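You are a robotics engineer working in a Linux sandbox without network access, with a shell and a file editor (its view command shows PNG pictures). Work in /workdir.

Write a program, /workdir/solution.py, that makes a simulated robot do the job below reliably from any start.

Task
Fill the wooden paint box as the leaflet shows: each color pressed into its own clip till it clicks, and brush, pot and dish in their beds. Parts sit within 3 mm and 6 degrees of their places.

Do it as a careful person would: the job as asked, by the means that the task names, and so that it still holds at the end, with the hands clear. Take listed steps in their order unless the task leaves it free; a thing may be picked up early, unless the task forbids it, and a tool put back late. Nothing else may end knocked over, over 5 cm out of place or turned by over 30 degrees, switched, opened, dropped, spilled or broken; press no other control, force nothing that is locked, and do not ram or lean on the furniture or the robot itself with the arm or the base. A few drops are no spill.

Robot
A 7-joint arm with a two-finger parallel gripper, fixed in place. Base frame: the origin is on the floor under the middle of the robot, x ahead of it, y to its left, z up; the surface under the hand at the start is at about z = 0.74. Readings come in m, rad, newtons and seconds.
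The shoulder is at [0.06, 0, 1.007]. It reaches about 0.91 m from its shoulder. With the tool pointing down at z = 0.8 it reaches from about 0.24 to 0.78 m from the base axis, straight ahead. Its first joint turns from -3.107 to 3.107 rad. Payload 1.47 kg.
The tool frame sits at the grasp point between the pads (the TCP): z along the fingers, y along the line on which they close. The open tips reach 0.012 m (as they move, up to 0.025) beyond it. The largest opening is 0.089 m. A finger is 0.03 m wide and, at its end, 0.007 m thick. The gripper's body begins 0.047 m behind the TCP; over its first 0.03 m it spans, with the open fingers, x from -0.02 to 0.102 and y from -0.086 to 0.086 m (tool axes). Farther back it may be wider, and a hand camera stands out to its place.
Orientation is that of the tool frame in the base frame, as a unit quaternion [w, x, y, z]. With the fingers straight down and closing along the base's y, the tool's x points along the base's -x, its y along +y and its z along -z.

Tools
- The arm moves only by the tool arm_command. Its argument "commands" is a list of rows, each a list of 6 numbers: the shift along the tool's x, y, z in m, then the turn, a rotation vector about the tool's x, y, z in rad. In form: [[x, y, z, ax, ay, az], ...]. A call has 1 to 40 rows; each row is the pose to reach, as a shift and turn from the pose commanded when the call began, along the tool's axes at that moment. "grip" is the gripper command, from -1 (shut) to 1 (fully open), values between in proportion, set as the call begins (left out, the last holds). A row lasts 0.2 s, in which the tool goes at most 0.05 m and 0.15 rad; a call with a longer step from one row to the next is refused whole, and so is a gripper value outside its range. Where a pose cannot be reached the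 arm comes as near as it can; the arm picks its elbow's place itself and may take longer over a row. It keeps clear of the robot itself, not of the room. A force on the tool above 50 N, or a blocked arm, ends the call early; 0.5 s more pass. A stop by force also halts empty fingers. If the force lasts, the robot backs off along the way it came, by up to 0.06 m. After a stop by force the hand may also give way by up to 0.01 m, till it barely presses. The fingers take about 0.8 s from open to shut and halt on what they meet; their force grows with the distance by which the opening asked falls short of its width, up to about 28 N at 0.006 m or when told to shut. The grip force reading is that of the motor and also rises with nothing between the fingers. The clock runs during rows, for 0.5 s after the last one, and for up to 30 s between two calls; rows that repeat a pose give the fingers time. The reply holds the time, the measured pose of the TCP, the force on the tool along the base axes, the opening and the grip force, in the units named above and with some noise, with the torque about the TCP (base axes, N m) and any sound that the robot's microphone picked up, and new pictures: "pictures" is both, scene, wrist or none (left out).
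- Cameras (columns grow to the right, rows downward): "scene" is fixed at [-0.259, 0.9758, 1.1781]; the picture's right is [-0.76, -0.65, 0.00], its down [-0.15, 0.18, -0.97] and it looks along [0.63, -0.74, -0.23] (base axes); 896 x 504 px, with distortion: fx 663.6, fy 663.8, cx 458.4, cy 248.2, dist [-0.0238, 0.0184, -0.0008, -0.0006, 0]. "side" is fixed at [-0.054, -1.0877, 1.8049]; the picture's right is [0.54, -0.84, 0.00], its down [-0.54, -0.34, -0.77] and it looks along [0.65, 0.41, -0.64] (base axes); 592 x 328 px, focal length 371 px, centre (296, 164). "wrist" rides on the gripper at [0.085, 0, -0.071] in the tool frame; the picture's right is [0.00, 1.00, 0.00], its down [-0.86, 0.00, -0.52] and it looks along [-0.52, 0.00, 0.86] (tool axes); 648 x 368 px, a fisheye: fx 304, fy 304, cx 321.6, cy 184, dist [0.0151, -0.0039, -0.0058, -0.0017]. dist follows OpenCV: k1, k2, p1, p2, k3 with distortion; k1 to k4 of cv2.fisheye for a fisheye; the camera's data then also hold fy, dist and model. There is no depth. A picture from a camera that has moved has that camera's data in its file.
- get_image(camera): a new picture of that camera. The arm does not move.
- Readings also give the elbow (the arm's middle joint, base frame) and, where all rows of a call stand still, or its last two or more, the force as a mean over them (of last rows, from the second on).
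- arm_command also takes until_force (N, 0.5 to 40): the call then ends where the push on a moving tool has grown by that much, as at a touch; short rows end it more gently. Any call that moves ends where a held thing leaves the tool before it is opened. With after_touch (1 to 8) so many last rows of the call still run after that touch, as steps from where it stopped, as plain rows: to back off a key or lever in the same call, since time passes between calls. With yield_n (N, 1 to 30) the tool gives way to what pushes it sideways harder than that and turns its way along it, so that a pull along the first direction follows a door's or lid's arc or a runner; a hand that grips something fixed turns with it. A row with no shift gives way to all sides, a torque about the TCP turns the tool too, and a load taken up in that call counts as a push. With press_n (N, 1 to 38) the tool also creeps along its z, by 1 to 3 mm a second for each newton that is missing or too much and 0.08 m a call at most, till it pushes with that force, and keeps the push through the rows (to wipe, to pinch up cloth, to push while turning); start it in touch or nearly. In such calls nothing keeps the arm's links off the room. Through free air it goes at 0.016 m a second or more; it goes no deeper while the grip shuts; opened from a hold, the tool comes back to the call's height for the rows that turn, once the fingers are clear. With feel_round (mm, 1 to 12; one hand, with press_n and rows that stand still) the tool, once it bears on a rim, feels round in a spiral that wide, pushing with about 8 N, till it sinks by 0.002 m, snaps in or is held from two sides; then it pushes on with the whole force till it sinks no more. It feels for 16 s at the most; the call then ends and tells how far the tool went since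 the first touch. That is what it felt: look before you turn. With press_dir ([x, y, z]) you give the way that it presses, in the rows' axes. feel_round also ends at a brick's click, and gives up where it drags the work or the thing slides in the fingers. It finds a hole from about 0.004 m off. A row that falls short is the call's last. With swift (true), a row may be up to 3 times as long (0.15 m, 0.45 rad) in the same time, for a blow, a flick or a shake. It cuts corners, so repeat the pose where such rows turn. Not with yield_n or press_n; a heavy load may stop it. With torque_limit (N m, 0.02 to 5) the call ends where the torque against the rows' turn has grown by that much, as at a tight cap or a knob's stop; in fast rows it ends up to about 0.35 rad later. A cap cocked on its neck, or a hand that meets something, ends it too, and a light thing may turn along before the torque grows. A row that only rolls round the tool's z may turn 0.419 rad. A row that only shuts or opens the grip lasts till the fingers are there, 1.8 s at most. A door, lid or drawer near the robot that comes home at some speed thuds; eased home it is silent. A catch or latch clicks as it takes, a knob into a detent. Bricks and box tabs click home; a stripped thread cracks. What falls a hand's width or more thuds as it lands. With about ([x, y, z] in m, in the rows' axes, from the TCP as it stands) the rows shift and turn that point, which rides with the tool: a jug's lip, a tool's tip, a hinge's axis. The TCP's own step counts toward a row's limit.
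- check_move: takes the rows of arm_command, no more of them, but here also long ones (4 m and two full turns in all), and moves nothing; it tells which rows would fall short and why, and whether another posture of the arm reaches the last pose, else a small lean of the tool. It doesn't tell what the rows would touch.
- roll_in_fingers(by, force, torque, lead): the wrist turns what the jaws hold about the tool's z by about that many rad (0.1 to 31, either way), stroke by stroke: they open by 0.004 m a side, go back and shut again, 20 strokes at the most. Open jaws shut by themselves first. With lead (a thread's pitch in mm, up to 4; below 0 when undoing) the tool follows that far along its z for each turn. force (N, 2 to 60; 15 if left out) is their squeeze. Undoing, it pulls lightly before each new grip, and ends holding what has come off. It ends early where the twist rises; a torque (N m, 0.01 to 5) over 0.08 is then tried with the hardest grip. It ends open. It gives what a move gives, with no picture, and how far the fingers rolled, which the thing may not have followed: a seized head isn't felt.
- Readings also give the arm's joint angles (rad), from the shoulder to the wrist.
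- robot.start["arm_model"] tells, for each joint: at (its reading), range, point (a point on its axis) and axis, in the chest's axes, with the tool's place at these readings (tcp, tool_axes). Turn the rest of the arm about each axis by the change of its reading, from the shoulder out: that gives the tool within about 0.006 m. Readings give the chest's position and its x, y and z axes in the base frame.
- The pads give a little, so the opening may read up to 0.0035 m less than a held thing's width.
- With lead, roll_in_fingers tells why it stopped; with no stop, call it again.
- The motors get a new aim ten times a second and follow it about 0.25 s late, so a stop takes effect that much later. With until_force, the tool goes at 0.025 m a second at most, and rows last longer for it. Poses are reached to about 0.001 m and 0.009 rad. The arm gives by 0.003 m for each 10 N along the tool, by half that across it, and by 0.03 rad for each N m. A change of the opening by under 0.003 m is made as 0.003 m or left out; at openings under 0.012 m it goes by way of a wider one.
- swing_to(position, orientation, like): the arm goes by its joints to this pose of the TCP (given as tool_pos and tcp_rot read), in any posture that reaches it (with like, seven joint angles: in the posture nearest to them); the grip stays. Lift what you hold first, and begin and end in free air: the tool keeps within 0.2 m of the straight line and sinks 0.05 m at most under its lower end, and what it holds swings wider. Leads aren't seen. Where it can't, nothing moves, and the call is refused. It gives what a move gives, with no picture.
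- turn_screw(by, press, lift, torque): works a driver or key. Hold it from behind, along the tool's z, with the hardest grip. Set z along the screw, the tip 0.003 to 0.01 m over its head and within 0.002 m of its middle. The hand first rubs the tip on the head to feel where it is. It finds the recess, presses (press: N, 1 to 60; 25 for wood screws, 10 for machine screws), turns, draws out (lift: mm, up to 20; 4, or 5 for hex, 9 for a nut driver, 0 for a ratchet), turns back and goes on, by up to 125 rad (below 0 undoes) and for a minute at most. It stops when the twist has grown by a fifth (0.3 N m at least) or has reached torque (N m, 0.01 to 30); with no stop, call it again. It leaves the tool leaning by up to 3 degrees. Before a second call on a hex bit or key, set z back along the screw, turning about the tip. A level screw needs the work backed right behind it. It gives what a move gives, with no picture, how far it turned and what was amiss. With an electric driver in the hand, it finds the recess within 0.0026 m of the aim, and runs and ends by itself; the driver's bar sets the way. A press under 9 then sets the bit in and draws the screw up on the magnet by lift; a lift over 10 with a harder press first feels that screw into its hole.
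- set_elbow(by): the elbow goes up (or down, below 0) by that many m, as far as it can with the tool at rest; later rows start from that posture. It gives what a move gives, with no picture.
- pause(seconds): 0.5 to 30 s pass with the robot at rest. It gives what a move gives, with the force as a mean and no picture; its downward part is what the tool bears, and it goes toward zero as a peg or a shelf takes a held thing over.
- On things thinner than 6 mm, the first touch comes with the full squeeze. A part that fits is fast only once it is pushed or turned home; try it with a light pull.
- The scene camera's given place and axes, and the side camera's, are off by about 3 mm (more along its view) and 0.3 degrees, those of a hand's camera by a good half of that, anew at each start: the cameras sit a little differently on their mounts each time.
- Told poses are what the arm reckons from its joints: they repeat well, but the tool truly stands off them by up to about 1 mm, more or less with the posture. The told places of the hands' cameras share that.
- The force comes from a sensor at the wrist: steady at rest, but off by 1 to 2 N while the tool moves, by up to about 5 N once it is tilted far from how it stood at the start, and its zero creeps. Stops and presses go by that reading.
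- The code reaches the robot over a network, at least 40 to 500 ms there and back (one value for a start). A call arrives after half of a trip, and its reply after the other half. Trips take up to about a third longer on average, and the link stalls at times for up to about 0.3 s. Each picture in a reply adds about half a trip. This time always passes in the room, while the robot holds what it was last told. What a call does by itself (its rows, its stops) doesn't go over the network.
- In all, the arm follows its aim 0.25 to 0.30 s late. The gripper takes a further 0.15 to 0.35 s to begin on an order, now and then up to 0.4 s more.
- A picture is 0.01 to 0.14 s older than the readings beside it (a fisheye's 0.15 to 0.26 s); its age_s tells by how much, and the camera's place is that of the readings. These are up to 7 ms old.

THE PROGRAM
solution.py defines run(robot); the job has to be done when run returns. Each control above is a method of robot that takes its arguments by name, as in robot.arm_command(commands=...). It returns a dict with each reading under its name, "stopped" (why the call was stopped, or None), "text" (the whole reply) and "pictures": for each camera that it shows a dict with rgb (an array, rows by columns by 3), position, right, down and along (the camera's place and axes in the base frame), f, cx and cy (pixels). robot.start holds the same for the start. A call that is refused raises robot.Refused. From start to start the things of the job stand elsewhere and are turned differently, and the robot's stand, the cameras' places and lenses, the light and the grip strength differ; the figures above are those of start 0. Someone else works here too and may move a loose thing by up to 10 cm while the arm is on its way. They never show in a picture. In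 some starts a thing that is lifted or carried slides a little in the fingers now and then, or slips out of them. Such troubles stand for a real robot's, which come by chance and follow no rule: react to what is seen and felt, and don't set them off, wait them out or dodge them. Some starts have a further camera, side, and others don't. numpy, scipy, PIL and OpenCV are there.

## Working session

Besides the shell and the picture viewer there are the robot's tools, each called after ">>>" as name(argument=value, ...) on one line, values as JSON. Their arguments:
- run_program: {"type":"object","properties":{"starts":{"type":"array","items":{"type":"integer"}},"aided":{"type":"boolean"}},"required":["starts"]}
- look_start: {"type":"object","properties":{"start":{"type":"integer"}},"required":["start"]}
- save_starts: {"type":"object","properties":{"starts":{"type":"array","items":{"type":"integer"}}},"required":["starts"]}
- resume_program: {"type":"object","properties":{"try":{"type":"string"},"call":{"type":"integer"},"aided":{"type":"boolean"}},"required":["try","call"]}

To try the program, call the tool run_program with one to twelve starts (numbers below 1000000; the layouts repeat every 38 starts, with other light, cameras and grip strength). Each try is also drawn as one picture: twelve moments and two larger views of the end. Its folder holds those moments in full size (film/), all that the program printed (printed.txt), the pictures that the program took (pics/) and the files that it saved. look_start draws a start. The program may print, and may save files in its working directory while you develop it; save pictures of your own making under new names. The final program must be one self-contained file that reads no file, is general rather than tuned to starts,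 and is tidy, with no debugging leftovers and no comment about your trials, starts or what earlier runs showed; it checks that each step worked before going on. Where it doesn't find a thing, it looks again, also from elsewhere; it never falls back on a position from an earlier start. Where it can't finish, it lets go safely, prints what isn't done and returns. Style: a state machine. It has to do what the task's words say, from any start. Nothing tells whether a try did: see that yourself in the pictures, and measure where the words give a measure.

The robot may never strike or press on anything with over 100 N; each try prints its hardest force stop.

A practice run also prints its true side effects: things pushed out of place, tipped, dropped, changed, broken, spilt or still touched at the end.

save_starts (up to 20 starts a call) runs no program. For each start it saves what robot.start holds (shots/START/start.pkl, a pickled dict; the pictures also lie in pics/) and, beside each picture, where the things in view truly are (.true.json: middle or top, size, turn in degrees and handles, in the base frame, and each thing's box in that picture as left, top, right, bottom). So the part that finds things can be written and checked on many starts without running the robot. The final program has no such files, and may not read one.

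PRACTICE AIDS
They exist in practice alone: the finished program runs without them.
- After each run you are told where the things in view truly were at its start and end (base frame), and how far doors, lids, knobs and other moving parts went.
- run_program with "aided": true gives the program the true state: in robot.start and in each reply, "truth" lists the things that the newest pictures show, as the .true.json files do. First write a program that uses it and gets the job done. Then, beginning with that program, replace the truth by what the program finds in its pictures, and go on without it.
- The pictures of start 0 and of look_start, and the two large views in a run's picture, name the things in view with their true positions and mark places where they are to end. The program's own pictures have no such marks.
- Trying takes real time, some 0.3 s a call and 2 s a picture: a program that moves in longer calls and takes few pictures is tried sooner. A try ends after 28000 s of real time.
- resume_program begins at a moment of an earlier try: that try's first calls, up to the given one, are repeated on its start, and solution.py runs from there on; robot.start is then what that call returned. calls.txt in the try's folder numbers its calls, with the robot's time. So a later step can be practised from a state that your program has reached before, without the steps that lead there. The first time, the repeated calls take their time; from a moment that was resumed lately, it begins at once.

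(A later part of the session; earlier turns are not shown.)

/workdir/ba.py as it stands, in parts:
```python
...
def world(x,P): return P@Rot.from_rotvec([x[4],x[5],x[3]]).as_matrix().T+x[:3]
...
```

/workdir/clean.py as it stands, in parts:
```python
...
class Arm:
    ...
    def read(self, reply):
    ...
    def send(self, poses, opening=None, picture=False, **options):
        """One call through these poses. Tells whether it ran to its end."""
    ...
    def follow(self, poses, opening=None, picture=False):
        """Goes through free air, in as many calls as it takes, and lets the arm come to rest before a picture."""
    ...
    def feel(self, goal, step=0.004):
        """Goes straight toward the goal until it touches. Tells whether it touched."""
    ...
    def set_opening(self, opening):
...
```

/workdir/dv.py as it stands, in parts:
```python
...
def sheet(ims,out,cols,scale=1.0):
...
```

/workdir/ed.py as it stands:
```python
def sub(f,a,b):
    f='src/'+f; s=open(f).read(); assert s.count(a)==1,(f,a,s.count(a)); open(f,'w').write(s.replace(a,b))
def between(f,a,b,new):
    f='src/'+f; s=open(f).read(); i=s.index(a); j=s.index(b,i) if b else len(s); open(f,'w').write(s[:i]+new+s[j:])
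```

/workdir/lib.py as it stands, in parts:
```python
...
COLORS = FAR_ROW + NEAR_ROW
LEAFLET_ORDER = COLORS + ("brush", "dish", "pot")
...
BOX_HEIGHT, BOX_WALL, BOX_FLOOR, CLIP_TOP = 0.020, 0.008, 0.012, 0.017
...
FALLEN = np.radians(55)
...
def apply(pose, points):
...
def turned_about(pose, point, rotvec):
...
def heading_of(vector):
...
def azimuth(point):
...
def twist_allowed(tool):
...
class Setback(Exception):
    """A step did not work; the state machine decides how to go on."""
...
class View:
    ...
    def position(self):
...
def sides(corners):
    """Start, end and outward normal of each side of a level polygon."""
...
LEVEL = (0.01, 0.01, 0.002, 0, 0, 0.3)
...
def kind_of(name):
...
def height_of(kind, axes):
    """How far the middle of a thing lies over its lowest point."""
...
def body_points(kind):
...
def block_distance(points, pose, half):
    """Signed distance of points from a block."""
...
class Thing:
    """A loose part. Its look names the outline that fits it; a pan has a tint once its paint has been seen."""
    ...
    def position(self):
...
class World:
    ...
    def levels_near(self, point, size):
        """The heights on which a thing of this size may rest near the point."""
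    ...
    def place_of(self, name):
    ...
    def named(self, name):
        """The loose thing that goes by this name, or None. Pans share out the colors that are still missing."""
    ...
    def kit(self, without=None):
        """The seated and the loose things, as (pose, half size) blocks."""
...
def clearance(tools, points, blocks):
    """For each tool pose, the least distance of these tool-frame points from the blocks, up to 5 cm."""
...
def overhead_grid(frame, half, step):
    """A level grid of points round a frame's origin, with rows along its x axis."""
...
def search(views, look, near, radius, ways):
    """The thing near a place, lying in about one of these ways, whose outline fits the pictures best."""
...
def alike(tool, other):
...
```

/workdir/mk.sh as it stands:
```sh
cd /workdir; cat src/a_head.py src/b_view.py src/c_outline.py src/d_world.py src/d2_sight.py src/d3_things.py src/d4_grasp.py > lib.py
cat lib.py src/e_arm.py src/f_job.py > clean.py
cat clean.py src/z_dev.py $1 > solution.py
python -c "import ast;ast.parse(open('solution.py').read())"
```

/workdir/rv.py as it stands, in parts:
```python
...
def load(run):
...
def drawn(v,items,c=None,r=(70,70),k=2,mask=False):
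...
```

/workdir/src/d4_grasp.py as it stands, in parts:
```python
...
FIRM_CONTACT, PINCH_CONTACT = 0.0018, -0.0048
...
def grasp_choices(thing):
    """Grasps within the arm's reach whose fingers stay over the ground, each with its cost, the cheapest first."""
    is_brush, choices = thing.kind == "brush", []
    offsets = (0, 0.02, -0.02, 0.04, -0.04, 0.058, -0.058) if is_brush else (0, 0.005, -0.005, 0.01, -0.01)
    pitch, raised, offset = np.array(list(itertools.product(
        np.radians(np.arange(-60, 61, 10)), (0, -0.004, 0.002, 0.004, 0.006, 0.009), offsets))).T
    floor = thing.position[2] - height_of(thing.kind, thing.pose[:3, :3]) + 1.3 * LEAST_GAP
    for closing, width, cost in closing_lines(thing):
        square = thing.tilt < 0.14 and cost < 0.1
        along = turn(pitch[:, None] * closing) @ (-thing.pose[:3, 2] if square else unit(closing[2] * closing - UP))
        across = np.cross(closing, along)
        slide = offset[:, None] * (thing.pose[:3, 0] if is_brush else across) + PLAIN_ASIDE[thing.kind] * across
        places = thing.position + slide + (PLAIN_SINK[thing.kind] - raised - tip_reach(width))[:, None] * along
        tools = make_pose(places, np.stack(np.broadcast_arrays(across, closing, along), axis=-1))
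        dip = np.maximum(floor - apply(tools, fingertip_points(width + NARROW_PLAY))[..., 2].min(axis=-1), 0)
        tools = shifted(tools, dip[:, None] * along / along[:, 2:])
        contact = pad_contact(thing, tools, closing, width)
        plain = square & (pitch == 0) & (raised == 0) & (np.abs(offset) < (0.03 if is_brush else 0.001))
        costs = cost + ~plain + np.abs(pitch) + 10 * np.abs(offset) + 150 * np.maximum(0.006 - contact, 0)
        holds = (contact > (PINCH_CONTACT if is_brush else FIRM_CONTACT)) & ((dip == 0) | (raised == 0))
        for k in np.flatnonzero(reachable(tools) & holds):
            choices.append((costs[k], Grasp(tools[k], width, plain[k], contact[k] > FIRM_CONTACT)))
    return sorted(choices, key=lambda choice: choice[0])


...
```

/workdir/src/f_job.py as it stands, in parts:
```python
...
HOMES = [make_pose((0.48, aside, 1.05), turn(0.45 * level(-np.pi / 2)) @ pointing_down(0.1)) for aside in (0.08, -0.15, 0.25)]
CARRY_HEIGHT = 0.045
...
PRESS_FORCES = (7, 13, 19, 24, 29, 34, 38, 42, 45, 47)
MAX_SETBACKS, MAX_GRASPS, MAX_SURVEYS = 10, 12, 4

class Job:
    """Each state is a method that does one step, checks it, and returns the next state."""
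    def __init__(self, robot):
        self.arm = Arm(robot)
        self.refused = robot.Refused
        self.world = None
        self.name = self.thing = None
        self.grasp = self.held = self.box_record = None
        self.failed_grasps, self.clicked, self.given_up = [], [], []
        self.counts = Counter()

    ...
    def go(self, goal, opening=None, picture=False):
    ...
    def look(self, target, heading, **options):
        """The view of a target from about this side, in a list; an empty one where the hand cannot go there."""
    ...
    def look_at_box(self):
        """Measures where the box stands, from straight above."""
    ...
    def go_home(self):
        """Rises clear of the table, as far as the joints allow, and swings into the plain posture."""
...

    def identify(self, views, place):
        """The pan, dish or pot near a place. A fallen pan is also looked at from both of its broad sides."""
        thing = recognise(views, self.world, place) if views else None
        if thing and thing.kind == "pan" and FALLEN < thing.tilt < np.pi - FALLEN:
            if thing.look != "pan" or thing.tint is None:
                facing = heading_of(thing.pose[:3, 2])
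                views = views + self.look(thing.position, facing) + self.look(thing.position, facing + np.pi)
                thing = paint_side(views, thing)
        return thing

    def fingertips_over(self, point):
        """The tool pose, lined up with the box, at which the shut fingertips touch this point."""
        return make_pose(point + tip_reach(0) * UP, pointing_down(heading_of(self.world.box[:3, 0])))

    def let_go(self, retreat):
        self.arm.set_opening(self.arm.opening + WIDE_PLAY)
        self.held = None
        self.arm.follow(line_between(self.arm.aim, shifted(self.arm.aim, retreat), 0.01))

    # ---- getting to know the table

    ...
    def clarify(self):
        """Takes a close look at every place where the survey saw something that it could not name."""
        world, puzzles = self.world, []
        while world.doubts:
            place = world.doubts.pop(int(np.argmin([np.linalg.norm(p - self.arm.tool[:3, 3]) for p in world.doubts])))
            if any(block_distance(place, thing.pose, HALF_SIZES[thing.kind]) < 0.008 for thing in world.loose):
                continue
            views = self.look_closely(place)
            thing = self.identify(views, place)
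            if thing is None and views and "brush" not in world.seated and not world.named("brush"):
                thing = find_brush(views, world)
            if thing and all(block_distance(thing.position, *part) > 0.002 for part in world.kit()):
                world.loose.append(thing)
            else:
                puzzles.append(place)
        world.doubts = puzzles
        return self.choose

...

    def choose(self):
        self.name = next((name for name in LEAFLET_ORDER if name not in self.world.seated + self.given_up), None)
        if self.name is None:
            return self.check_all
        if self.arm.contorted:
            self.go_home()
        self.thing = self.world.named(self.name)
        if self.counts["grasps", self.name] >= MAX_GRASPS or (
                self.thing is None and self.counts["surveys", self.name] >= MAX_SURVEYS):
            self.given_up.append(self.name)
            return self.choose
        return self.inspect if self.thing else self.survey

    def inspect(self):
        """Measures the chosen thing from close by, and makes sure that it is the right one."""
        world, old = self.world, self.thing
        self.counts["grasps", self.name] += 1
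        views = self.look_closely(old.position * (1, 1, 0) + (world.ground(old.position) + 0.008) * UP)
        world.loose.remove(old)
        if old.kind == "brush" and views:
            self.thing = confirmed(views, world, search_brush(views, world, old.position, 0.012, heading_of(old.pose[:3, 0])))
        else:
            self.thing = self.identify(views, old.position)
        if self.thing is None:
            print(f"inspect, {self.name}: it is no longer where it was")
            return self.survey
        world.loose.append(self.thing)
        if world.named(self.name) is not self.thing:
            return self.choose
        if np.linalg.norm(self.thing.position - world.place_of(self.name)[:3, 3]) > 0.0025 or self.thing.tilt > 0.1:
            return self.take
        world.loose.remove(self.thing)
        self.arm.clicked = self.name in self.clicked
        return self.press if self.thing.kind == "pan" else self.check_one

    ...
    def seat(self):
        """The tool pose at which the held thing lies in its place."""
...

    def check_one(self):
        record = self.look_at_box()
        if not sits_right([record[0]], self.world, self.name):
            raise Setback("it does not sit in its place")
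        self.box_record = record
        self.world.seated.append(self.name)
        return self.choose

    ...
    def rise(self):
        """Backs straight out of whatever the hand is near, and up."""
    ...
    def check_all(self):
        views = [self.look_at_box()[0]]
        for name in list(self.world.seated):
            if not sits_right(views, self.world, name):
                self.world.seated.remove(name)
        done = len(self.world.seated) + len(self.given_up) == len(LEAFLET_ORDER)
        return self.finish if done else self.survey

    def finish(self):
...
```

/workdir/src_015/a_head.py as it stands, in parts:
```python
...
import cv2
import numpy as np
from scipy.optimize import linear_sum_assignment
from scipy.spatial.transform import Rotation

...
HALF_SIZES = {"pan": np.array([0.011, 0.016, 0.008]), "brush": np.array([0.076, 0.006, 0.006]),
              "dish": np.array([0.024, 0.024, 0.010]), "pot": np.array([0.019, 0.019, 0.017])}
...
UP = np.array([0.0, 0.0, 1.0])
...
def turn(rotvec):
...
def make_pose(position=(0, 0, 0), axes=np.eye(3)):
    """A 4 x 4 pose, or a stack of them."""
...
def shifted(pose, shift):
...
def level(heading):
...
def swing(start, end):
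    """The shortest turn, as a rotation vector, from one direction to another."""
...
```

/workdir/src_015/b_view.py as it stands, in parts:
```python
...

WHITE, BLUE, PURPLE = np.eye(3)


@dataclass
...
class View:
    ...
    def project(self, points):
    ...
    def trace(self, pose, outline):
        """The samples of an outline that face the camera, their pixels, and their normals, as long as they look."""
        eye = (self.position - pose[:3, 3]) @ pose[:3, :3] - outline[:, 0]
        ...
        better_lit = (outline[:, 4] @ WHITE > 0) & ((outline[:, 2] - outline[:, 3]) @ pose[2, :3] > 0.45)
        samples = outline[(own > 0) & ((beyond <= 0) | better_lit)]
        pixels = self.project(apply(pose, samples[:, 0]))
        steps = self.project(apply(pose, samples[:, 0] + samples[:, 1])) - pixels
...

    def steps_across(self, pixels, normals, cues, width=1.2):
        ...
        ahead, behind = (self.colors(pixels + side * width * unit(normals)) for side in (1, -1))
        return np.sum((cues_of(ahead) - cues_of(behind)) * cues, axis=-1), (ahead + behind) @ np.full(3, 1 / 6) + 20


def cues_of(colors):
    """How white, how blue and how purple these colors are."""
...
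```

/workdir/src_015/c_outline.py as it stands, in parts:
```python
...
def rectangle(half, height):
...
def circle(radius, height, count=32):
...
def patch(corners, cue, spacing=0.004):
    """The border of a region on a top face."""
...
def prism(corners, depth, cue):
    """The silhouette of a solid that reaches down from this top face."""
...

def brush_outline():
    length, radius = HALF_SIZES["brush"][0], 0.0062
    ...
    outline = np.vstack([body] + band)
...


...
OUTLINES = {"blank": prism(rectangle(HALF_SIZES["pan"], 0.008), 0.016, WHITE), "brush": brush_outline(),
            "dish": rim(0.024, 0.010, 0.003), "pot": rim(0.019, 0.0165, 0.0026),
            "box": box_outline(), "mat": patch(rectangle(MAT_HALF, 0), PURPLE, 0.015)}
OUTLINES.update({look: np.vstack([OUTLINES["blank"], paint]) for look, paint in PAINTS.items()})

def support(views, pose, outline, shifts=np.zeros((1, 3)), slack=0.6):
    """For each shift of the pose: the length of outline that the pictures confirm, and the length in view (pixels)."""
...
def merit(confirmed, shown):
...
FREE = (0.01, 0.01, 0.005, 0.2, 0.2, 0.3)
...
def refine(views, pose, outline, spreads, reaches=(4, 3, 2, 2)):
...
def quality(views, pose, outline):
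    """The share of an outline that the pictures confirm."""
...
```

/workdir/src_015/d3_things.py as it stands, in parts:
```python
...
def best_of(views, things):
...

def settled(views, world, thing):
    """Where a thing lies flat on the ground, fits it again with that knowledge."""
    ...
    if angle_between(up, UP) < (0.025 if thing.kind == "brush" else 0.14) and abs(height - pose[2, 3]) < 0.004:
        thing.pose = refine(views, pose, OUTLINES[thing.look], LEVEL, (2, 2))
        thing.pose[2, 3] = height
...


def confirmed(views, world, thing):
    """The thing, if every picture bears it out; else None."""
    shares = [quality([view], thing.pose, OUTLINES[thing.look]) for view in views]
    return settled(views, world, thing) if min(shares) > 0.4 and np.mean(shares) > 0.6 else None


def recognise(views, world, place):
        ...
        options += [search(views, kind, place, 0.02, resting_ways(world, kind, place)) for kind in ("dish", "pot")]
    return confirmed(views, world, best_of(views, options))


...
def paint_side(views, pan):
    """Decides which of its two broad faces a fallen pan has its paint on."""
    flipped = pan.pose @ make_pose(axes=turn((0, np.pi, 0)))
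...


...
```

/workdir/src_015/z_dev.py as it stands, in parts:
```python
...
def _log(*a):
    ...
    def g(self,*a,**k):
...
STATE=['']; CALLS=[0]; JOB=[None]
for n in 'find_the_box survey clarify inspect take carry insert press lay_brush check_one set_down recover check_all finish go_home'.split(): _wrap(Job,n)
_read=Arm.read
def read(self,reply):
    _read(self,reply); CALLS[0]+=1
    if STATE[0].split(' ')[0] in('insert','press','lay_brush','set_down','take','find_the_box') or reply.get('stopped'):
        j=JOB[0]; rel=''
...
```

```bash
cd /workdir && export OMP_NUM_THREADS=1 OPENBLAS_NUM_THREADS=1; python - <<'E'
from ed import *
f='d4_grasp.py'
sub(f,'''        costs = cost + ~plain + np.abs(pitch) + 10 * np.abs(offset) + 150 * np.maximum(0.006 - contact, 0)
''','''        costs = (cost + ~plain + np.abs(pitch) + 10 * np.abs(offset)
                 + 150 * np.maximum(0.006 - contact, 0) + 600 * np.maximum(FIRM_CONTACT - contact, 0))
''')
E
sh mk.sh; python t_br2.py; cat dev_ins.py | head -40; tail -3 runs/015_start67/calls.txt | cut -c1-200;  sed -n 392,396p runs/015_start67/calls.txt | cut -c1-200
```

```text
0 r 0.688 off 13 lean 0 roll 0 play 11 c 3.0 along 58 t 0.3
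1 r 0.740 off 0 lean 10 roll 0 play 11 c 2.9 along -0 t 0.2
3 r 0.762 off 55 lean 20 roll 0 play 11 c 2.8 along 0 t 0.2
4 r 0.807 off 26 lean 30 roll 0 play 11 c 3.5 along -2 t 0.2
5 r 0.776 off 44 lean 10 roll 0 play 11 c 2.9 along 58 t 0.3
6 r 0.740 off 75 lean 11 roll -4 play 11 c 2.9 along -0 t 0.3
9 r 0.655 off 27 lean 0 roll 0 play 11 c 3.0 along -40 t 0.3
10 r 0.773 off 43 lean 10 roll 0 play 11 c 2.9 along -40 t 0.3
11 r 0.744 off 30 lean 10 roll -0 play 11 c 2.9 along 0 t 0.2
12 r 0.818 off 21 lean 20 roll 0 play 11 c 2.8 along 40 t 0.2
13 r 0.732 off 56 lean 10 roll 0 play 11 c 2.9 along -0 t 0.2
14 r 0.740 off 29 lean 10 roll -0 play 11 c 2.9 along 0 t 0.2
16 r 0.741 off 12 lean 10 roll 0 play 11 c 2.9 along -0 t 0.2
17 r 0.834 off 41 lean 30 roll -0 play 11 c 1.5 along 43 t 0.3
18 r 0.751 off 11 lean 10 roll -0 play 11 c 2.9 along 0 t 0.2
19 r 0.761 off 24 lean 10 roll -0 play 11 c 2.9 along -20 t 0.2
20 r 0.737 off 47 lean 10 roll 0 play 11 c 2.9 along 0 t 0.2
21 r 0.729 off 55 lean 10 roll 0 play 11 c 4.2 along 0 t 0.2
22 r 0.818 off 38 lean 40 roll -0 play 11 c 3.5 along -4 t 0.3
25 r 0.846 off 8 lean 30 roll -0 play 11 c 1.5 along -23 t 0.2
26 r 0.752 off 78 lean 8 roll -8 play 11 c 1.0 along -0 t 0.4
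29 r 0.829 off 88 lean 30 roll -28 play 5 c -2.4 along -19 t 0.4
30 r 0.820 off 66 lean 43 roll -16 play 5 c 0.4 along 8 t 0.3
34 r 0.824 off 35 lean 40 roll 0 play 11 c 3.5 along 4 t 0.2
35 r 0.782 off 64 lean 30 roll -4 play 11 c 1.5 along -23 t 0.4
36 r 0.803 off 24 lean 20 roll 0 play 11 c 2.8 along 20 t 0.2
37 r 0.789 off 73 lean 16 roll -12 play 5 c 1.3 along 40 t 0.3

def run(robot):
    arm=Arm(robot)
    seat=make_pose((0.5646,0.1420,0.7926),pointing_down(np.radians(-89.88)))
    U,Vv=np.array([0,-1.,0]),np.array([1.,0,0])
    def rel(): d=(arm.tool-seat)[:3,3]; return (np.array([d@U,d@Vv,d[2]])*1e3).round(1).tolist()
    def box():
        r=robot.get_image(camera='scene'); return [(t['centre'],t['yaw']) for t in r.get('truth',[]) if 'box' in t['name']]
    for mode in ('push','round'):
      for du,dv in ((0.9,0),(-1.3,0),(0,1.3),(1.3,-1.3),(-2,0.5)):
        g=shifted(seat,(du*U+dv*Vv)*1e-3)
        arm.follow([shifted(g,0.014*UP)]); arm.follow([shifted(g,0.009*UP)])
        idle=arm.force
        arm.feel(shifted(g,-0.002*UP),step=0.002); out=[mode,(du,dv),rel()]
        t0=arm.reply['time_s']
        if mode=='push':
            for f in (4,7,10):
                arm.push_down(f,idle); out+=[rel(),arm.force.round(1).tolist()]
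                if rel()[2]<2.5: break
        else:
            arm.send([arm.aim]*3,press_n=8,feel_round=3); out+=[rel(),arm.force.round(1).tolist(),round(arm.reply['time_s']-t0,1),[l for l in arm.reply['text'].splitlines() if ':' not in l[:16] or l.startswith(('heard','stopped'))]]
            arm.aim=arm.tool
        print(*out,arm.snaps)
        arm.send([shifted(arm.aim,0.006*UP),shifted(arm.aim,0.02*UP)])
      print(box())
729 2379.3 s arm_command
730 2381.8 s arm_command
731 2384.4 s arm_command
392 1033.4 s arm_command
393 1038.1 s arm_command
394 1042.0 s arm_command
395 1048.0 s arm_command
396 1050.6 s arm_command
```

```bash
cd /workdir && export OMP_NUM_THREADS=1 OPENBLAS_NUM_THREADS=1; cat > mkres.py <<'E'
# usage: mkres.py RUN CALL  -> writes src/z_res.py that restores the job's knowledge at that call of the try
from rv import *
import re
run,call=sys.argv[1],int(sys.argv[2])
P=load(run); log=open(glob.glob(f'runs/*{run}*')[0]+'/log.txt').read().splitlines()
last=0
for l in log:
    m=re.search(r'^== .* call (\d+)',l)
    if m and int(m.group(1))>call: break
    m=re.search(r'^ +pic (\d+)',l)
    if m: last=int(m.group(1))
p=P[last]
s=f'''
def _start(self):
    self.arm.camera.mount=np.array({p['mount'].tolist()}); self.arm.camera.gains=np.array({p['gains'].tolist()},np.float32)
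    self.world=World(np.array({p['box'].tolist()}),np.array({p['mat'].tolist()})); self.world.seated={p['seated']}
    self.clicked=[n for n in self.world.seated if n in COLORS]
    self.rise(); self.box_record=self.look_at_box()
    return self.survey
_start.__name__='find_the_box'; Job.find_the_box=_start
'''
open('src/z_res.py','w').write(s); print(last,p['state'],p['seated'])
E
python mkres.py 015_start67 394 && sh mk.sh src/z_res.py
```

```text
104 inspect brush ['white', 'yellow', 'orange', 'red', 'pink', 'purple', 'blue', 'teal', 'green', 'brown', 'grey', 'black']
```

>>> resume_program(try="015_start67", call=393)

```text
start 67: the program ran to its end; ended at 1333 s after 93 calls; force stops 0; side effects: none; picture: runs/016_start67/film.png
truly, at the start (base frame, m): water pot middle [0.724, 0.079, 0.766], turned -167.0 degrees; mixing dish middle [0.685, 0.002, 0.759], turned 40.0 degrees; water brush middle [0.693, 0.535, 0.755], turned 132.0 degrees; white paint pan middle [0.54, -0.047, 0.757], turned 67.0 degrees; yellow paint pan middle [0.548, 0.607, 0.757], turned 89.0 degrees; orange paint pan middle [0.431, 0.123, 0.757], turned -173.0 degrees; red paint pan middle [0.318, 0.437, 0.748], turned 33.0 degrees; pink paint pan middle [0.401, 0.239, 0.748], turned -142.0 degrees; purple paint pan middle [0.679, 0.347, 0.757], turned 139.0 degrees; blue paint pan middle [0.69, 0.19, 0.757], turned -89.0 degrees; teal paint pan middle [0.529, 0.045, 0.757], turned 83.0 degrees; green paint pan middle [0.422, -0.022, 0.754], turned -72.0 degrees; brown paint pan middle [0.522, 0.492, 0.757], turned -113.0 degrees; grey paint pan middle [0.358, -0.088, 0.748], turned 100.0 degrees; black paint pan middle [0.458, 0.414, 0.757], turned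 -29.0 degrees
truly, at the end (base frame, m): water pot middle [0.567, 0.17, 0.778], turned -168.0 degrees; mixing dish middle [0.507, 0.17, 0.771], turned 41.0 degrees; water brush middle [0.537, 0.28, 0.767], turned -90.0 degrees; white paint pan middle [0.565, 0.346, 0.769], turned 90.0 degrees; yellow paint pan middle [0.565, 0.321, 0.769], turned 90.0 degrees; orange paint pan middle [0.565, 0.296, 0.769], turned 90.0 degrees; red paint pan middle [0.565, 0.271, 0.769], turned -90.0 degrees; pink paint pan middle [0.565, 0.246, 0.769], turned 90.0 degrees; purple paint pan middle [0.566, 0.221, 0.769], turned 90.0 degrees; blue paint pan middle [0.507, 0.345, 0.769], turned -90.0 degrees; teal paint pan middle [0.507, 0.32, 0.769], turned 90.0 degrees; green paint pan middle [0.507, 0.295, 0.769], turned -90.0 degrees; brown paint pan middle [0.507, 0.27, 0.769], turned 90.0 degrees; grey paint pan middle [0.507, 0.245, 0.769], turned 90.0 degrees; black paint pan middle [0.508, 0.22, 0.769], turned -90.0 degrees; wooden paint box middle [0.536, 0.25, 0.759], turned -90.0 degrees
The box is filled.
t 1332.9 pics 42 calls 94
```

```bash
cd /workdir && grep -A32 '== take brush' runs/016_start67/log.txt | cut -c1-150 | head -48
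```

```text
== take brush t 1154.0 call 31
      [0.6778, 0.5067, 0.8132]  F [-0.2, -0.2, -0.5] gap 0.0175  
      [0.6793, 0.5059, 0.8127]  F [-0.2, -0.5, -0.5] gap 0.0175  
      pic 24
      [0.6932, 0.5145, 0.7819]  F [-0.3, -0.4, -0.6] gap 0.0175  
      [0.6946, 0.5156, 0.7796]  F [-0.5, -1.0, 1.3] gap 0.0173  
      [0.6946, 0.5157, 0.7796]  F [-0.7, -2.4, 2.9] gap 0.0175  
      [0.6944, 0.5164, 0.7783]  F [-1.1, -2.0, 2.5] gap 0.012  
      [0.695, 0.5161, 0.8229]  F [-0.1, -0.2, -0.8] gap 0.012  
   grasp False 0.012 0.017 30.0 gap 0.012 [-0.017, 0.0, 0.0246]
== set_down brush t 1172.4 call 38
      [0.3218, 0.5032, 0.8206]  F [0.2, -0.5, -0.6] gap 0.012  
      [0.322, 0.5037, 0.7941]  F [0.2, -0.3, -0.5] gap 0.0115  
      [0.322, 0.5039, 0.7731]  F [-0.1, -1.0, 2.1] gap 0.0115  
      [0.3216, 0.5035, 0.7718]  F [0.5, -0.4, 0.6] gap 0.0223  
      [0.3191, 0.5048, 0.8075]  F [0.2, -0.4, -0.2] gap 0.0223  
      [0.3189, 0.5039, 0.8272]  F [0.2, -0.6, -0.5] gap 0.0223  
      [0.5291, 0.2416, 0.8421]  F [0.3, -0.7, -0.4] gap 0.0883  
      pic 25
== inspect brush t 1188.8 call 45
      pic 26
      pic 27
   thing brush [0.3098, 0.5089, 0.7453] tilt 0 None None
== take brush t 1201.3 call 48
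      [0.3081, 0.5077, 0.8052]  F [0.3, -0.7, -0.3] gap 0.0233  
      [0.3082, 0.5076, 0.8046]  F [0.3, -0.5, -0.4] gap 0.0233  
      pic 28
      [0.3085, 0.5074, 0.7696]  F [0.3, -0.8, -0.2] gap 0.0233  
      [0.3083, 0.5073, 0.7693]  F [0.3, -0.8, -0.3] gap 0.012  
      [0.3081, 0.5072, 0.8236]  F [0.4, -0.7, -0.6] gap 0.012  
   grasp True 0.012 0.023 0.0 gap 0.012 [0.0009, -0.0, 0.024]
== carry brush t 1216.5 call 53
      pic 29
   inhand [-2.34, 1.64, 0.0]
== lay_brush brush t 1221.8 call 54
      [0.5358, 0.2794, 0.8131] [1.3, 0.2, 22.8] F [0.6, -0.5, -0.2] gap 0.012  
      [0.5353, 0.2818, 0.8086] [-1.1, -0.2, 18.3] F [0.5, -0.5, -0.4] gap 0.012  
      [0.5364, 0.28, 0.8032] [0.9, 0.9, 12.9] F [0.3, -0.6, -0.4] gap 0.012  
      [0.5364, 0.28, 0.8031] [0.9, 0.9, 12.8] F [0.3, -0.6, -0.2] gap 0.0233  
      [0.5352, 0.2809, 0.8276]  F [0.3, -0.4, -0.4] gap 0.0233  
== check_one brush t 1229.6 call 59
      pic 30
   sits brush True [1.0, -0.0, 0.0] 0.5 0.89
   box [0.5373, 0.2479, 0.7483] -89.48
== inspect dish t 1234.4 call 60
      pic 31
      pic 32
   thing dish [0.6071, 0.0413, 0.7583] tilt 0 None None
```

```bash
cd /workdir && export OMP_NUM_THREADS=1 OPENBLAS_NUM_THREADS=1; python - <<'E'
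from ed import *
f='b_view.py'
sub(f,'WHITE, BLUE, PURPLE = np.eye(3)\n','WHITE, BLUE, PURPLE = np.eye(3)\nANY_CONTRAST = np.zeros(3)\n')
sub(f,'''        samples = outline[(own > 0) & ((beyond <= 0) | better_lit)]
''','''        crease = ~outline[:, 4].any(axis=1) & (own > beyond) & (np.sum(outline[:, 2] * outline[:, 3], axis=1) < 0.5)
        samples = outline[(own > 0) & ((beyond <= 0) | better_lit | crease)]
''')
sub(f,'''        return np.sum((cues_of(ahead) - cues_of(behind)) * cues, axis=-1), (ahead + behind) @ np.full(3, 1 / 6) + 20
''','''        rise = np.sum((cues_of(ahead) - cues_of(behind)) * cues, axis=-1)
        if not cues.any():
            rise = np.abs(ahead - behind).mean(axis=-1)
        return rise, (ahead + behind) @ np.full(3, 1 / 6) + 20
''')
f='c_outline.py'
sub(f,'''OUTLINES.update({look''','''SHAPES = {"pan": prism(rectangle(HALF_SIZES["pan"], 0.008), 0.016, ANY_CONTRAST), "dish": cup("dish"), "pot": cup("pot")}
OUTLINES.update({look''')
sub(f,'''def brush_outline():''','''def cup(kind):
    radius, _, height = HALF_SIZES[kind]
    return np.vstack([prism(circle(radius, height), 2 * height, ANY_CONTRAST), patch(circle(radius - 0.003, height), ANY_CONTRAST)])


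def brush_outline():''')
open('src/d3b_tumbled.py','w').write('''

# ---------------------------------------------------------------- finding a thing that has tumbled into any pose

def edge_maps(view):
    """At half size, how clearly an edge passes each pixel, for each of eight directions across it."""
    logs = np.log(view.image + 20)
    right, down = (cv2.Sobel(logs, -1, *order, scale=1 / 8) for order in ((1, 0), (0, 1)))
    slopes = np.array([np.abs(right * np.cos(angle) + down * np.sin(angle)).mean(axis=-1) for angle in np.arange(8) * np.pi / 8])
    clear = np.tanh(np.maximum(slopes - np.roll(slopes, 4, axis=0), 0) / 0.025)
    maps = [cv2.GaussianBlur(cv2.dilate(layer, np.ones((3, 3))), (0, 0), 1.0) for layer in clear]
    return ((np.array(maps) - 0.5) * view.free)[:, ::2, ::2].astype(np.float32)


def all_attitudes(kind, count=180):
    """Axes for every way in which a thing can be turned, but for those that look alike."""
    heights, arounds = np.linspace(-1, 1, count), np.arange(count) * np.pi * (3 - np.sqrt(5))
    ups = np.array([np.sqrt(1 - height ** 2) * level(around) + height * UP for height, around in zip(heights, arounds)])
    if kind != "pan":
        return [turn(swing(UP, up)) for up in ups[1:]] + [turn((np.pi, 0, 0))]
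    ups = np.vstack([ups[(ups[:, 1] > 0) & (ups[:, 2] > 0)], np.eye(3)])
    return [turn(heading * UP) @ turn(swing(up, UP)) for up in ups for heading in np.radians(np.arange(0, 360, 15))]


def overlaps(world, kind, poses):
    """Whether a thing at these poses would stand inside one that is already known."""
    core = np.vstack([0.7 * body_points(kind), np.zeros(3)])
    return clearance(poses, core, world.kit()) < 0


def tumbled_guesses(views, world, kind, near, radius=0.018, span=26):
    """The best place near a point for each attitude of a thing, as (score, pose), the best first."""
    windows = [sliding_window_view(np.pad(edge_maps(view), ((0, 0), (span, span), (span, span))), (2 * span + 1,) * 2, (1, 2))
               for view in views]
    levels = world.levels_near(near, radius)
    feet = np.arange(levels[0], levels[-1] + 0.002, 0.0027)
    foot = near * (1, 1, 0) + feet.mean() * UP
    shifts = np.vstack([overhead_grid(make_pose((height - foot[2]) * UP), (radius, radius), 0.0015).reshape(-1, 3) for height in feet])
    middle = foot + HALF_SIZES[kind].mean() * UP
    cells = [np.clip(np.round((view.project(middle + shifts) - view.project(middle)) / 2).astype(int) + span, 0, 2 * span)
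             for view in views]
    guesses = []
    for axes in all_attitudes(kind):
        pose, scores = make_pose(foot + height_of(kind, axes) * UP, axes), np.zeros(len(shifts))
        for view, window, cell in zip(views, windows, cells):
            _, pixels, normals = view.trace(pose, SHAPES[kind])
            columns, rows = np.clip(np.round(pixels / 2).astype(int), 0, np.array(window.shape[2:0:-1]) - 1).T
            directions = np.round(np.arctan2(normals[:, 1], normals[:, 0]) * 8 / np.pi).astype(int) % 8
            scores += np.tensordot(np.linalg.norm(normals, axis=1), window[directions, rows, columns], 1)[cell[:, 1], cell[:, 0]]
        guesses.append((scores.max(), shifted(pose, shifts[scores.argmax()])))
    return sorted(guesses, key=lambda guess: -guess[0])


def search_tumbled(views, world, kind, near):
    """A thing of this kind in any pose near a point, found by its edges alone; or None."""
    shape = SHAPES[kind]
    guesses = np.array([pose for _, pose in tumbled_guesses(views, world, kind, near)])
    poses = [refine(views, pose, shape, FREE) for pose in guesses[~overlaps(world, kind, guesses)][:25]]
    poses = [pose for pose in poses if not overlaps(world, kind, [pose])[0]]
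    pose = max(poses, key=lambda pose: merit(*support(views, pose, shape))[0], default=None)
    return pose
''')
sub('a_head.py','import numpy as np\n','import numpy as np\nfrom numpy.lib.stride_tricks import sliding_window_view\n')
E
sed -i 's#src/d3_things.py#src/d3_things.py src/d3b_tumbled.py#' mk.sh; sh mk.sh; cat > t_69.py <<'E'
from rv import *
import time
P=load('015_start69')
ims=[]
for I,near in (((134,135),(0.5102,-0.0164,0.7687)),((136,137),(0.4882,-0.0143,0.7687))):
    V=[view(P[i]) for i in I]; p=P[I[0]]; W=World(p['box'],p['mat'],seated=p['seated'])
    t=time.time(); g=tumbled_guesses(V,W,'pan',np.array(near)); print(time.time()-t,len(g),[round(a) for a,_ in g[:40:3]])
    pose=search_tumbled(V,W,'pan',np.array(near)); print(time.time()-t,pose.round(3),[quality([v],pose,SHAPES['pan']).round(2) for v in V])
    for v in V: ims.append(drawn(v,[(pose,SHAPES['pan'])],pose[:3,3],(55,55),2.5))
sheet(ims,'v/a.png',4,1)
E
python t_69.py
```

```text
0.8115236759185791 1152 [201, 164, 162, 158, 154, 147, 141, 140, 138, 136, 133, 132, 128, 126]
1.709737777709961 [[ 0.175  0.855 -0.489  0.492]
 [ 0.093  0.48   0.873 -0.032]
 [ 0.98  -0.199  0.004  0.775]
 [ 0.     0.     0.     1.   ]] [np.float64(0.74), np.float64(0.86)]
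0.7269976139068604 1152 [216, 167, 154, 150, 142, 139, 137, 137, 135, 130, 128, 128, 125, 125]
1.6289544105529785 [[-0.234 -0.854 -0.464  0.492]
 [-0.037 -0.469  0.882 -0.031]
 [-0.972  0.224  0.078  0.775]
 [ 0.     0.     0.     1.   ]] [np.float64(0.87), np.float64(0.81)]
```

View /workdir/v/a.png

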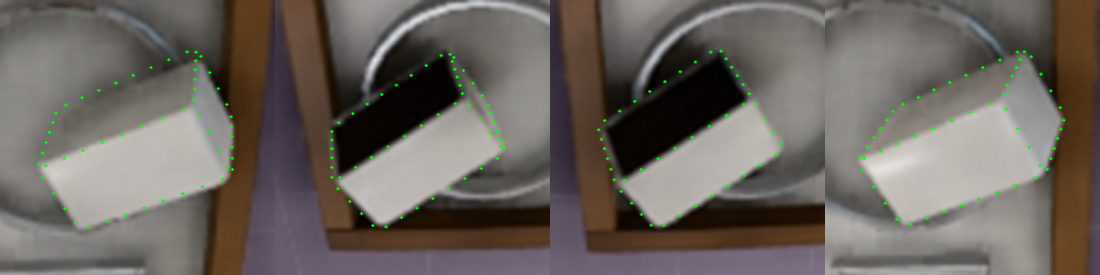

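```bash
cd /workdir && export OMP_NUM_THREADS=1 OPENBLAS_NUM_THREADS=1; python - <<'E'
from ed import *
f='d3b_tumbled.py'
between(f,'def search_tumbled',None,'''def search_tumbled(views, world, kind, near):
    """A thing of this kind in any pose near a point, found by its edges alone; or None."""
    shape = SHAPES[kind]
    guesses = np.array([pose for _, pose in tumbled_guesses(views, world, kind, near)])
    poses = [refine(views, pose, shape, FREE) for pose in guesses[~overlaps(world, kind, guesses)][:25]]
    poses = [pose for pose in poses if not overlaps(world, kind, [pose])[0]]
    pose = max(poses, key=lambda pose: merit(*support(views, pose, shape))[0], default=None)
    if pose is None or quality(views, pose, shape) < 0.7:
        return None
    thing = settled(views, world, Thing(kind, pose), shape)
    return paint_side(views, thing) if kind == "pan" else thing
''')
f='d3_things.py'
sub(f,'def settled(views, world, thing):','def settled(views, world, thing, outline):')
sub(f,'thing.pose = refine(views, pose, OUTLINES[thing.look], LEVEL, (2, 2))','thing.pose = refine(views, pose, outline, LEVEL, (2, 2))')
sub(f,'''    shares = [quality([view], thing.pose, OUTLINES[thing.look]) for view in views]
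    return settled(views, world, thing) if''','''    outline = OUTLINES[thing.look]
    shares = [quality([view], thing.pose, outline) for view in views]
    return settled(views, world, thing, outline) if''')
sub(f,'''    return confirmed(views, world, best_of(views, options))
''','''    thing = confirmed(views, world, best_of(views, options))
    return None if thing is None or overlaps(world, thing.kind, [thing.pose])[0] else thing
''')
sub(f,'"""Decides which of its two broad faces a fallen pan has its paint on."""','"""Decides which of its two broad faces a pan has its paint on."""')
f='f_job.py'
between(f,'    def identify','    def fingertips_over','''    def identify(self, views, place):
        """The pan, dish or pot near a place. What has fallen over or tumbled is looked at from more sides."""
        thing = recognise(views, self.world, place) if views else None
        if thing is None and views and self.may_have_fallen_at(place):
            views = views + self.look(place, azimuth(place)) + self.look(place, azimuth(place) + 2.5)
            thing = search_tumbled(views, self.world, kind_of(self.name), place)
        if thing and thing.kind == "pan" and FALLEN < thing.tilt < np.pi - FALLEN:
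            if thing.look != "pan" or thing.tint is None:
                facing = heading_of(thing.pose[:3, 2])
                views = views + self.look(thing.position, facing) + self.look(thing.position, facing + np.pi)
                thing = paint_side(views, thing)
        return thing

    def may_have_fallen_at(self, place):
        """Whether the chosen thing is missing and this is a likely place for it. Each vain survey widens the circle."""
        if self.name in (None, "brush") or self.world.named(self.name):
            return False
        return np.linalg.norm(place - self.last_seen) < 0.15 * max(1, self.counts["surveys", self.name]) ** 2

''')
sub(f,'''        self.failed_grasps, self.clicked, self.given_up = [], [], []
''','''        self.last_seen = HOMES[0][:3, 3]
        self.failed_grasps, self.clicked = [], []
''')
sub(f,'''            if thing and all(block_distance(thing.position, *part) > 0.002 for part in world.kit()):
''','''            if thing:
''')
between(f,'    def choose','    def inspect','''    def choose(self):
        self.name = next((name for name in LEAFLET_ORDER if name not in self.world.seated), None)
        if self.name is None:
            return self.check_all
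        if self.arm.contorted:
            self.go_home()
        self.thing = self.world.named(self.name)
        if self.thing:
            return self.inspect if self.counts["grasps", self.name] < MAX_GRASPS else self.finish
        return self.survey if self.counts["surveys", self.name] < MAX_SURVEYS else self.finish

''')
sub(f,'''        world.loose.remove(old)
''','''        world.loose.remove(old)
        self.last_seen = old.position
''')
sub(f,'''        world.loose.append(self.thing)
        if world.named(self.name) is not self.thing:
            return self.choose
        if np.linalg.norm(self.thing.position - world.place_of(self.name)[:3, 3]) > 0.0025 or self.thing.tilt > 0.1:
            return self.take
''','''        self.counts["surveys", self.name] = 0
        world.loose.append(self.thing)
        if world.named(self.name) is not self.thing:
            return self.choose
        miss = (np.linalg.inv(world.place_of(self.name)) @ self.thing.pose)[:3]
        if self.name == "brush":
            in_bed = miss[0, 0] > 0.995 and (np.abs(miss[:, 3]) < (0.03, 0.004, 0.003)).all()
            return self.nudge_brush if in_bed else self.take
        if np.linalg.norm(miss[:, 3]) > 0.0025 or self.thing.tilt > 0.1:
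            return self.take
''')
sub(f,'''    def check_one(self):''','''    def nudge_brush(self):
        """Pushes the brush along its bed, by the end that stands out."""
        arm, place = self.arm, self.world.place_of("brush")
        miss = (self.thing.position - place[:3, 3]) @ place[:3, 0]
        outward = np.sign(miss) * place[:3, 0]
        end = self.fingertips_over(place[:3, 3] + (HALF_SIZES["brush"][0] + 0.015) * outward + 0.003 * UP)
        start = shifted(end, (abs(miss) + 0.005) * outward)
        self.go(shifted(start, 0.03 * UP), 0.0)
        self.world.loose.remove(self.thing)
        if arm.feel(start, step=0.002):
            raise Setback("no room behind it")
        arm.feel(end, step=0.001)
        arm.follow([shifted(arm.aim, 0.003 * outward), shifted(arm.aim, 0.003 * outward + 0.03 * UP)])
        return self.check_one

    def check_one(self):''')
sub(f,'''            self.held = None
        if self.box_record is None:''','''            self.held, self.last_seen = None, self.arm.tool[:3, 3]
        if self.box_record is None:''')
sub(f,'''        done = len(self.world.seated) + len(self.given_up) == len(LEAFLET_ORDER)
        return self.finish if done else self.survey
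''','''        return self.finish if len(self.world.seated) == len(LEAFLET_ORDER) else self.choose
''')
sub(f,'MAX_SETBACKS, MAX_GRASPS, MAX_SURVEYS = 10, 12, 4','MAX_SETBACKS, MAX_GRASPS, MAX_SURVEYS = 40, 14, 4')
f='z_dev.py'
sub(f,'press lay_brush check_one','press lay_brush nudge_brush check_one')
sub(f,"in('insert','press','lay_brush','set_down'","in('insert','press','lay_brush','nudge_brush','set_down'")
sub(f,'def run(robot):','''_st=search_tumbled
def search_tumbled(views,world,kind,near):
    r=_st(views,world,kind,near)
    _log('   tumbled',[v.index for v in views],kind,near,None if r is None else (r.look,r.position.round(4).tolist(),round(np.degrees(r.tilt)),float(quality(views,r.pose,SHAPES[kind]).round(2))))
    return r
_rc=recognise
def recognise(views,world,near):
    r=_rc(views,world,near)
    _log('   recognise',[v.index for v in views],near,None if r is None else (r.look,r.position.round(4).tolist(),round(np.degrees(r.tilt)),float(quality(views,r.pose,OUTLINES[r.look]).round(2))))
    return r
def run(robot):''')
open('src/z_drop.py','w').write('''
RNG=[None]; DROPPED=Counter(); _carry=Job.carry
DROP=dict.fromkeys(LEAFLET_ORDER,1); DROP.update(white=0,yellow=0,orange=0,pink=0,brush=2,dish=2,pot=2)
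def carry(self):
    if RNG[0] is None: RNG[0]=np.random.default_rng(int(abs(self.world.box[:3,3]).sum()*1e7))
    rng=RNG[0]
    if DROPPED[self.name]>=DROP[self.name]: return _carry(self)
    DROPPED[self.name]+=1
    w=self.world; arm=self.arm
    spot=apply(w.box,np.array([[rng.uniform(-.13,.13),rng.uniform(-.08,.08),0]]))[0]
    d=level(rng.uniform(0,6.28))
    goal=shifted(self.seat(),(CARRY_HEIGHT-BOX_FLOOR+rng.uniform(0,.008))*UP+(spot-.02*d-w.place_of(self.name)[:3,3])*(1,1,0))
    g=turned_about(goal,goal[:3,3],rng.uniform(-.7,.7)*UP)
    self.go(g if twist_allowed(g) else goal)
    arm.send([shifted(arm.aim,k*0.045*d) for k in (1,2,3)],self.grasp.width+0.03)
    arm.set_opening(0.0)
    _log('   DROP',self.name,spot); print('DROP',self.name,end='; ')
    raise Setback('')
carry.__name__='carry'; Job.carry=carry
_choose=Job.choose; SKIP=[]
def choose(self):
    r=_choose(self)
    if r==self.finish and self.name:
        print('GIVEN UP',self.name)
    return r
choose.__name__='choose'; Job.choose=choose
MAX_GRASPS=10; MAX_SURVEYS=2
''')
E
sh mk.sh src/z_drop.py; grep -n 'surveys' src/f_job.py
```

```text
106:        return np.linalg.norm(place - self.last_seen) < 0.15 * max(1, self.counts["surveys", self.name]) ** 2
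140:        again = self.counts["surveys", self.name]
141:        self.counts["surveys", self.name] += 1
186:        return self.survey if self.counts["surveys", self.name] < MAX_SURVEYS else self.finish
202:        self.counts["surveys", self.name] = 0
```

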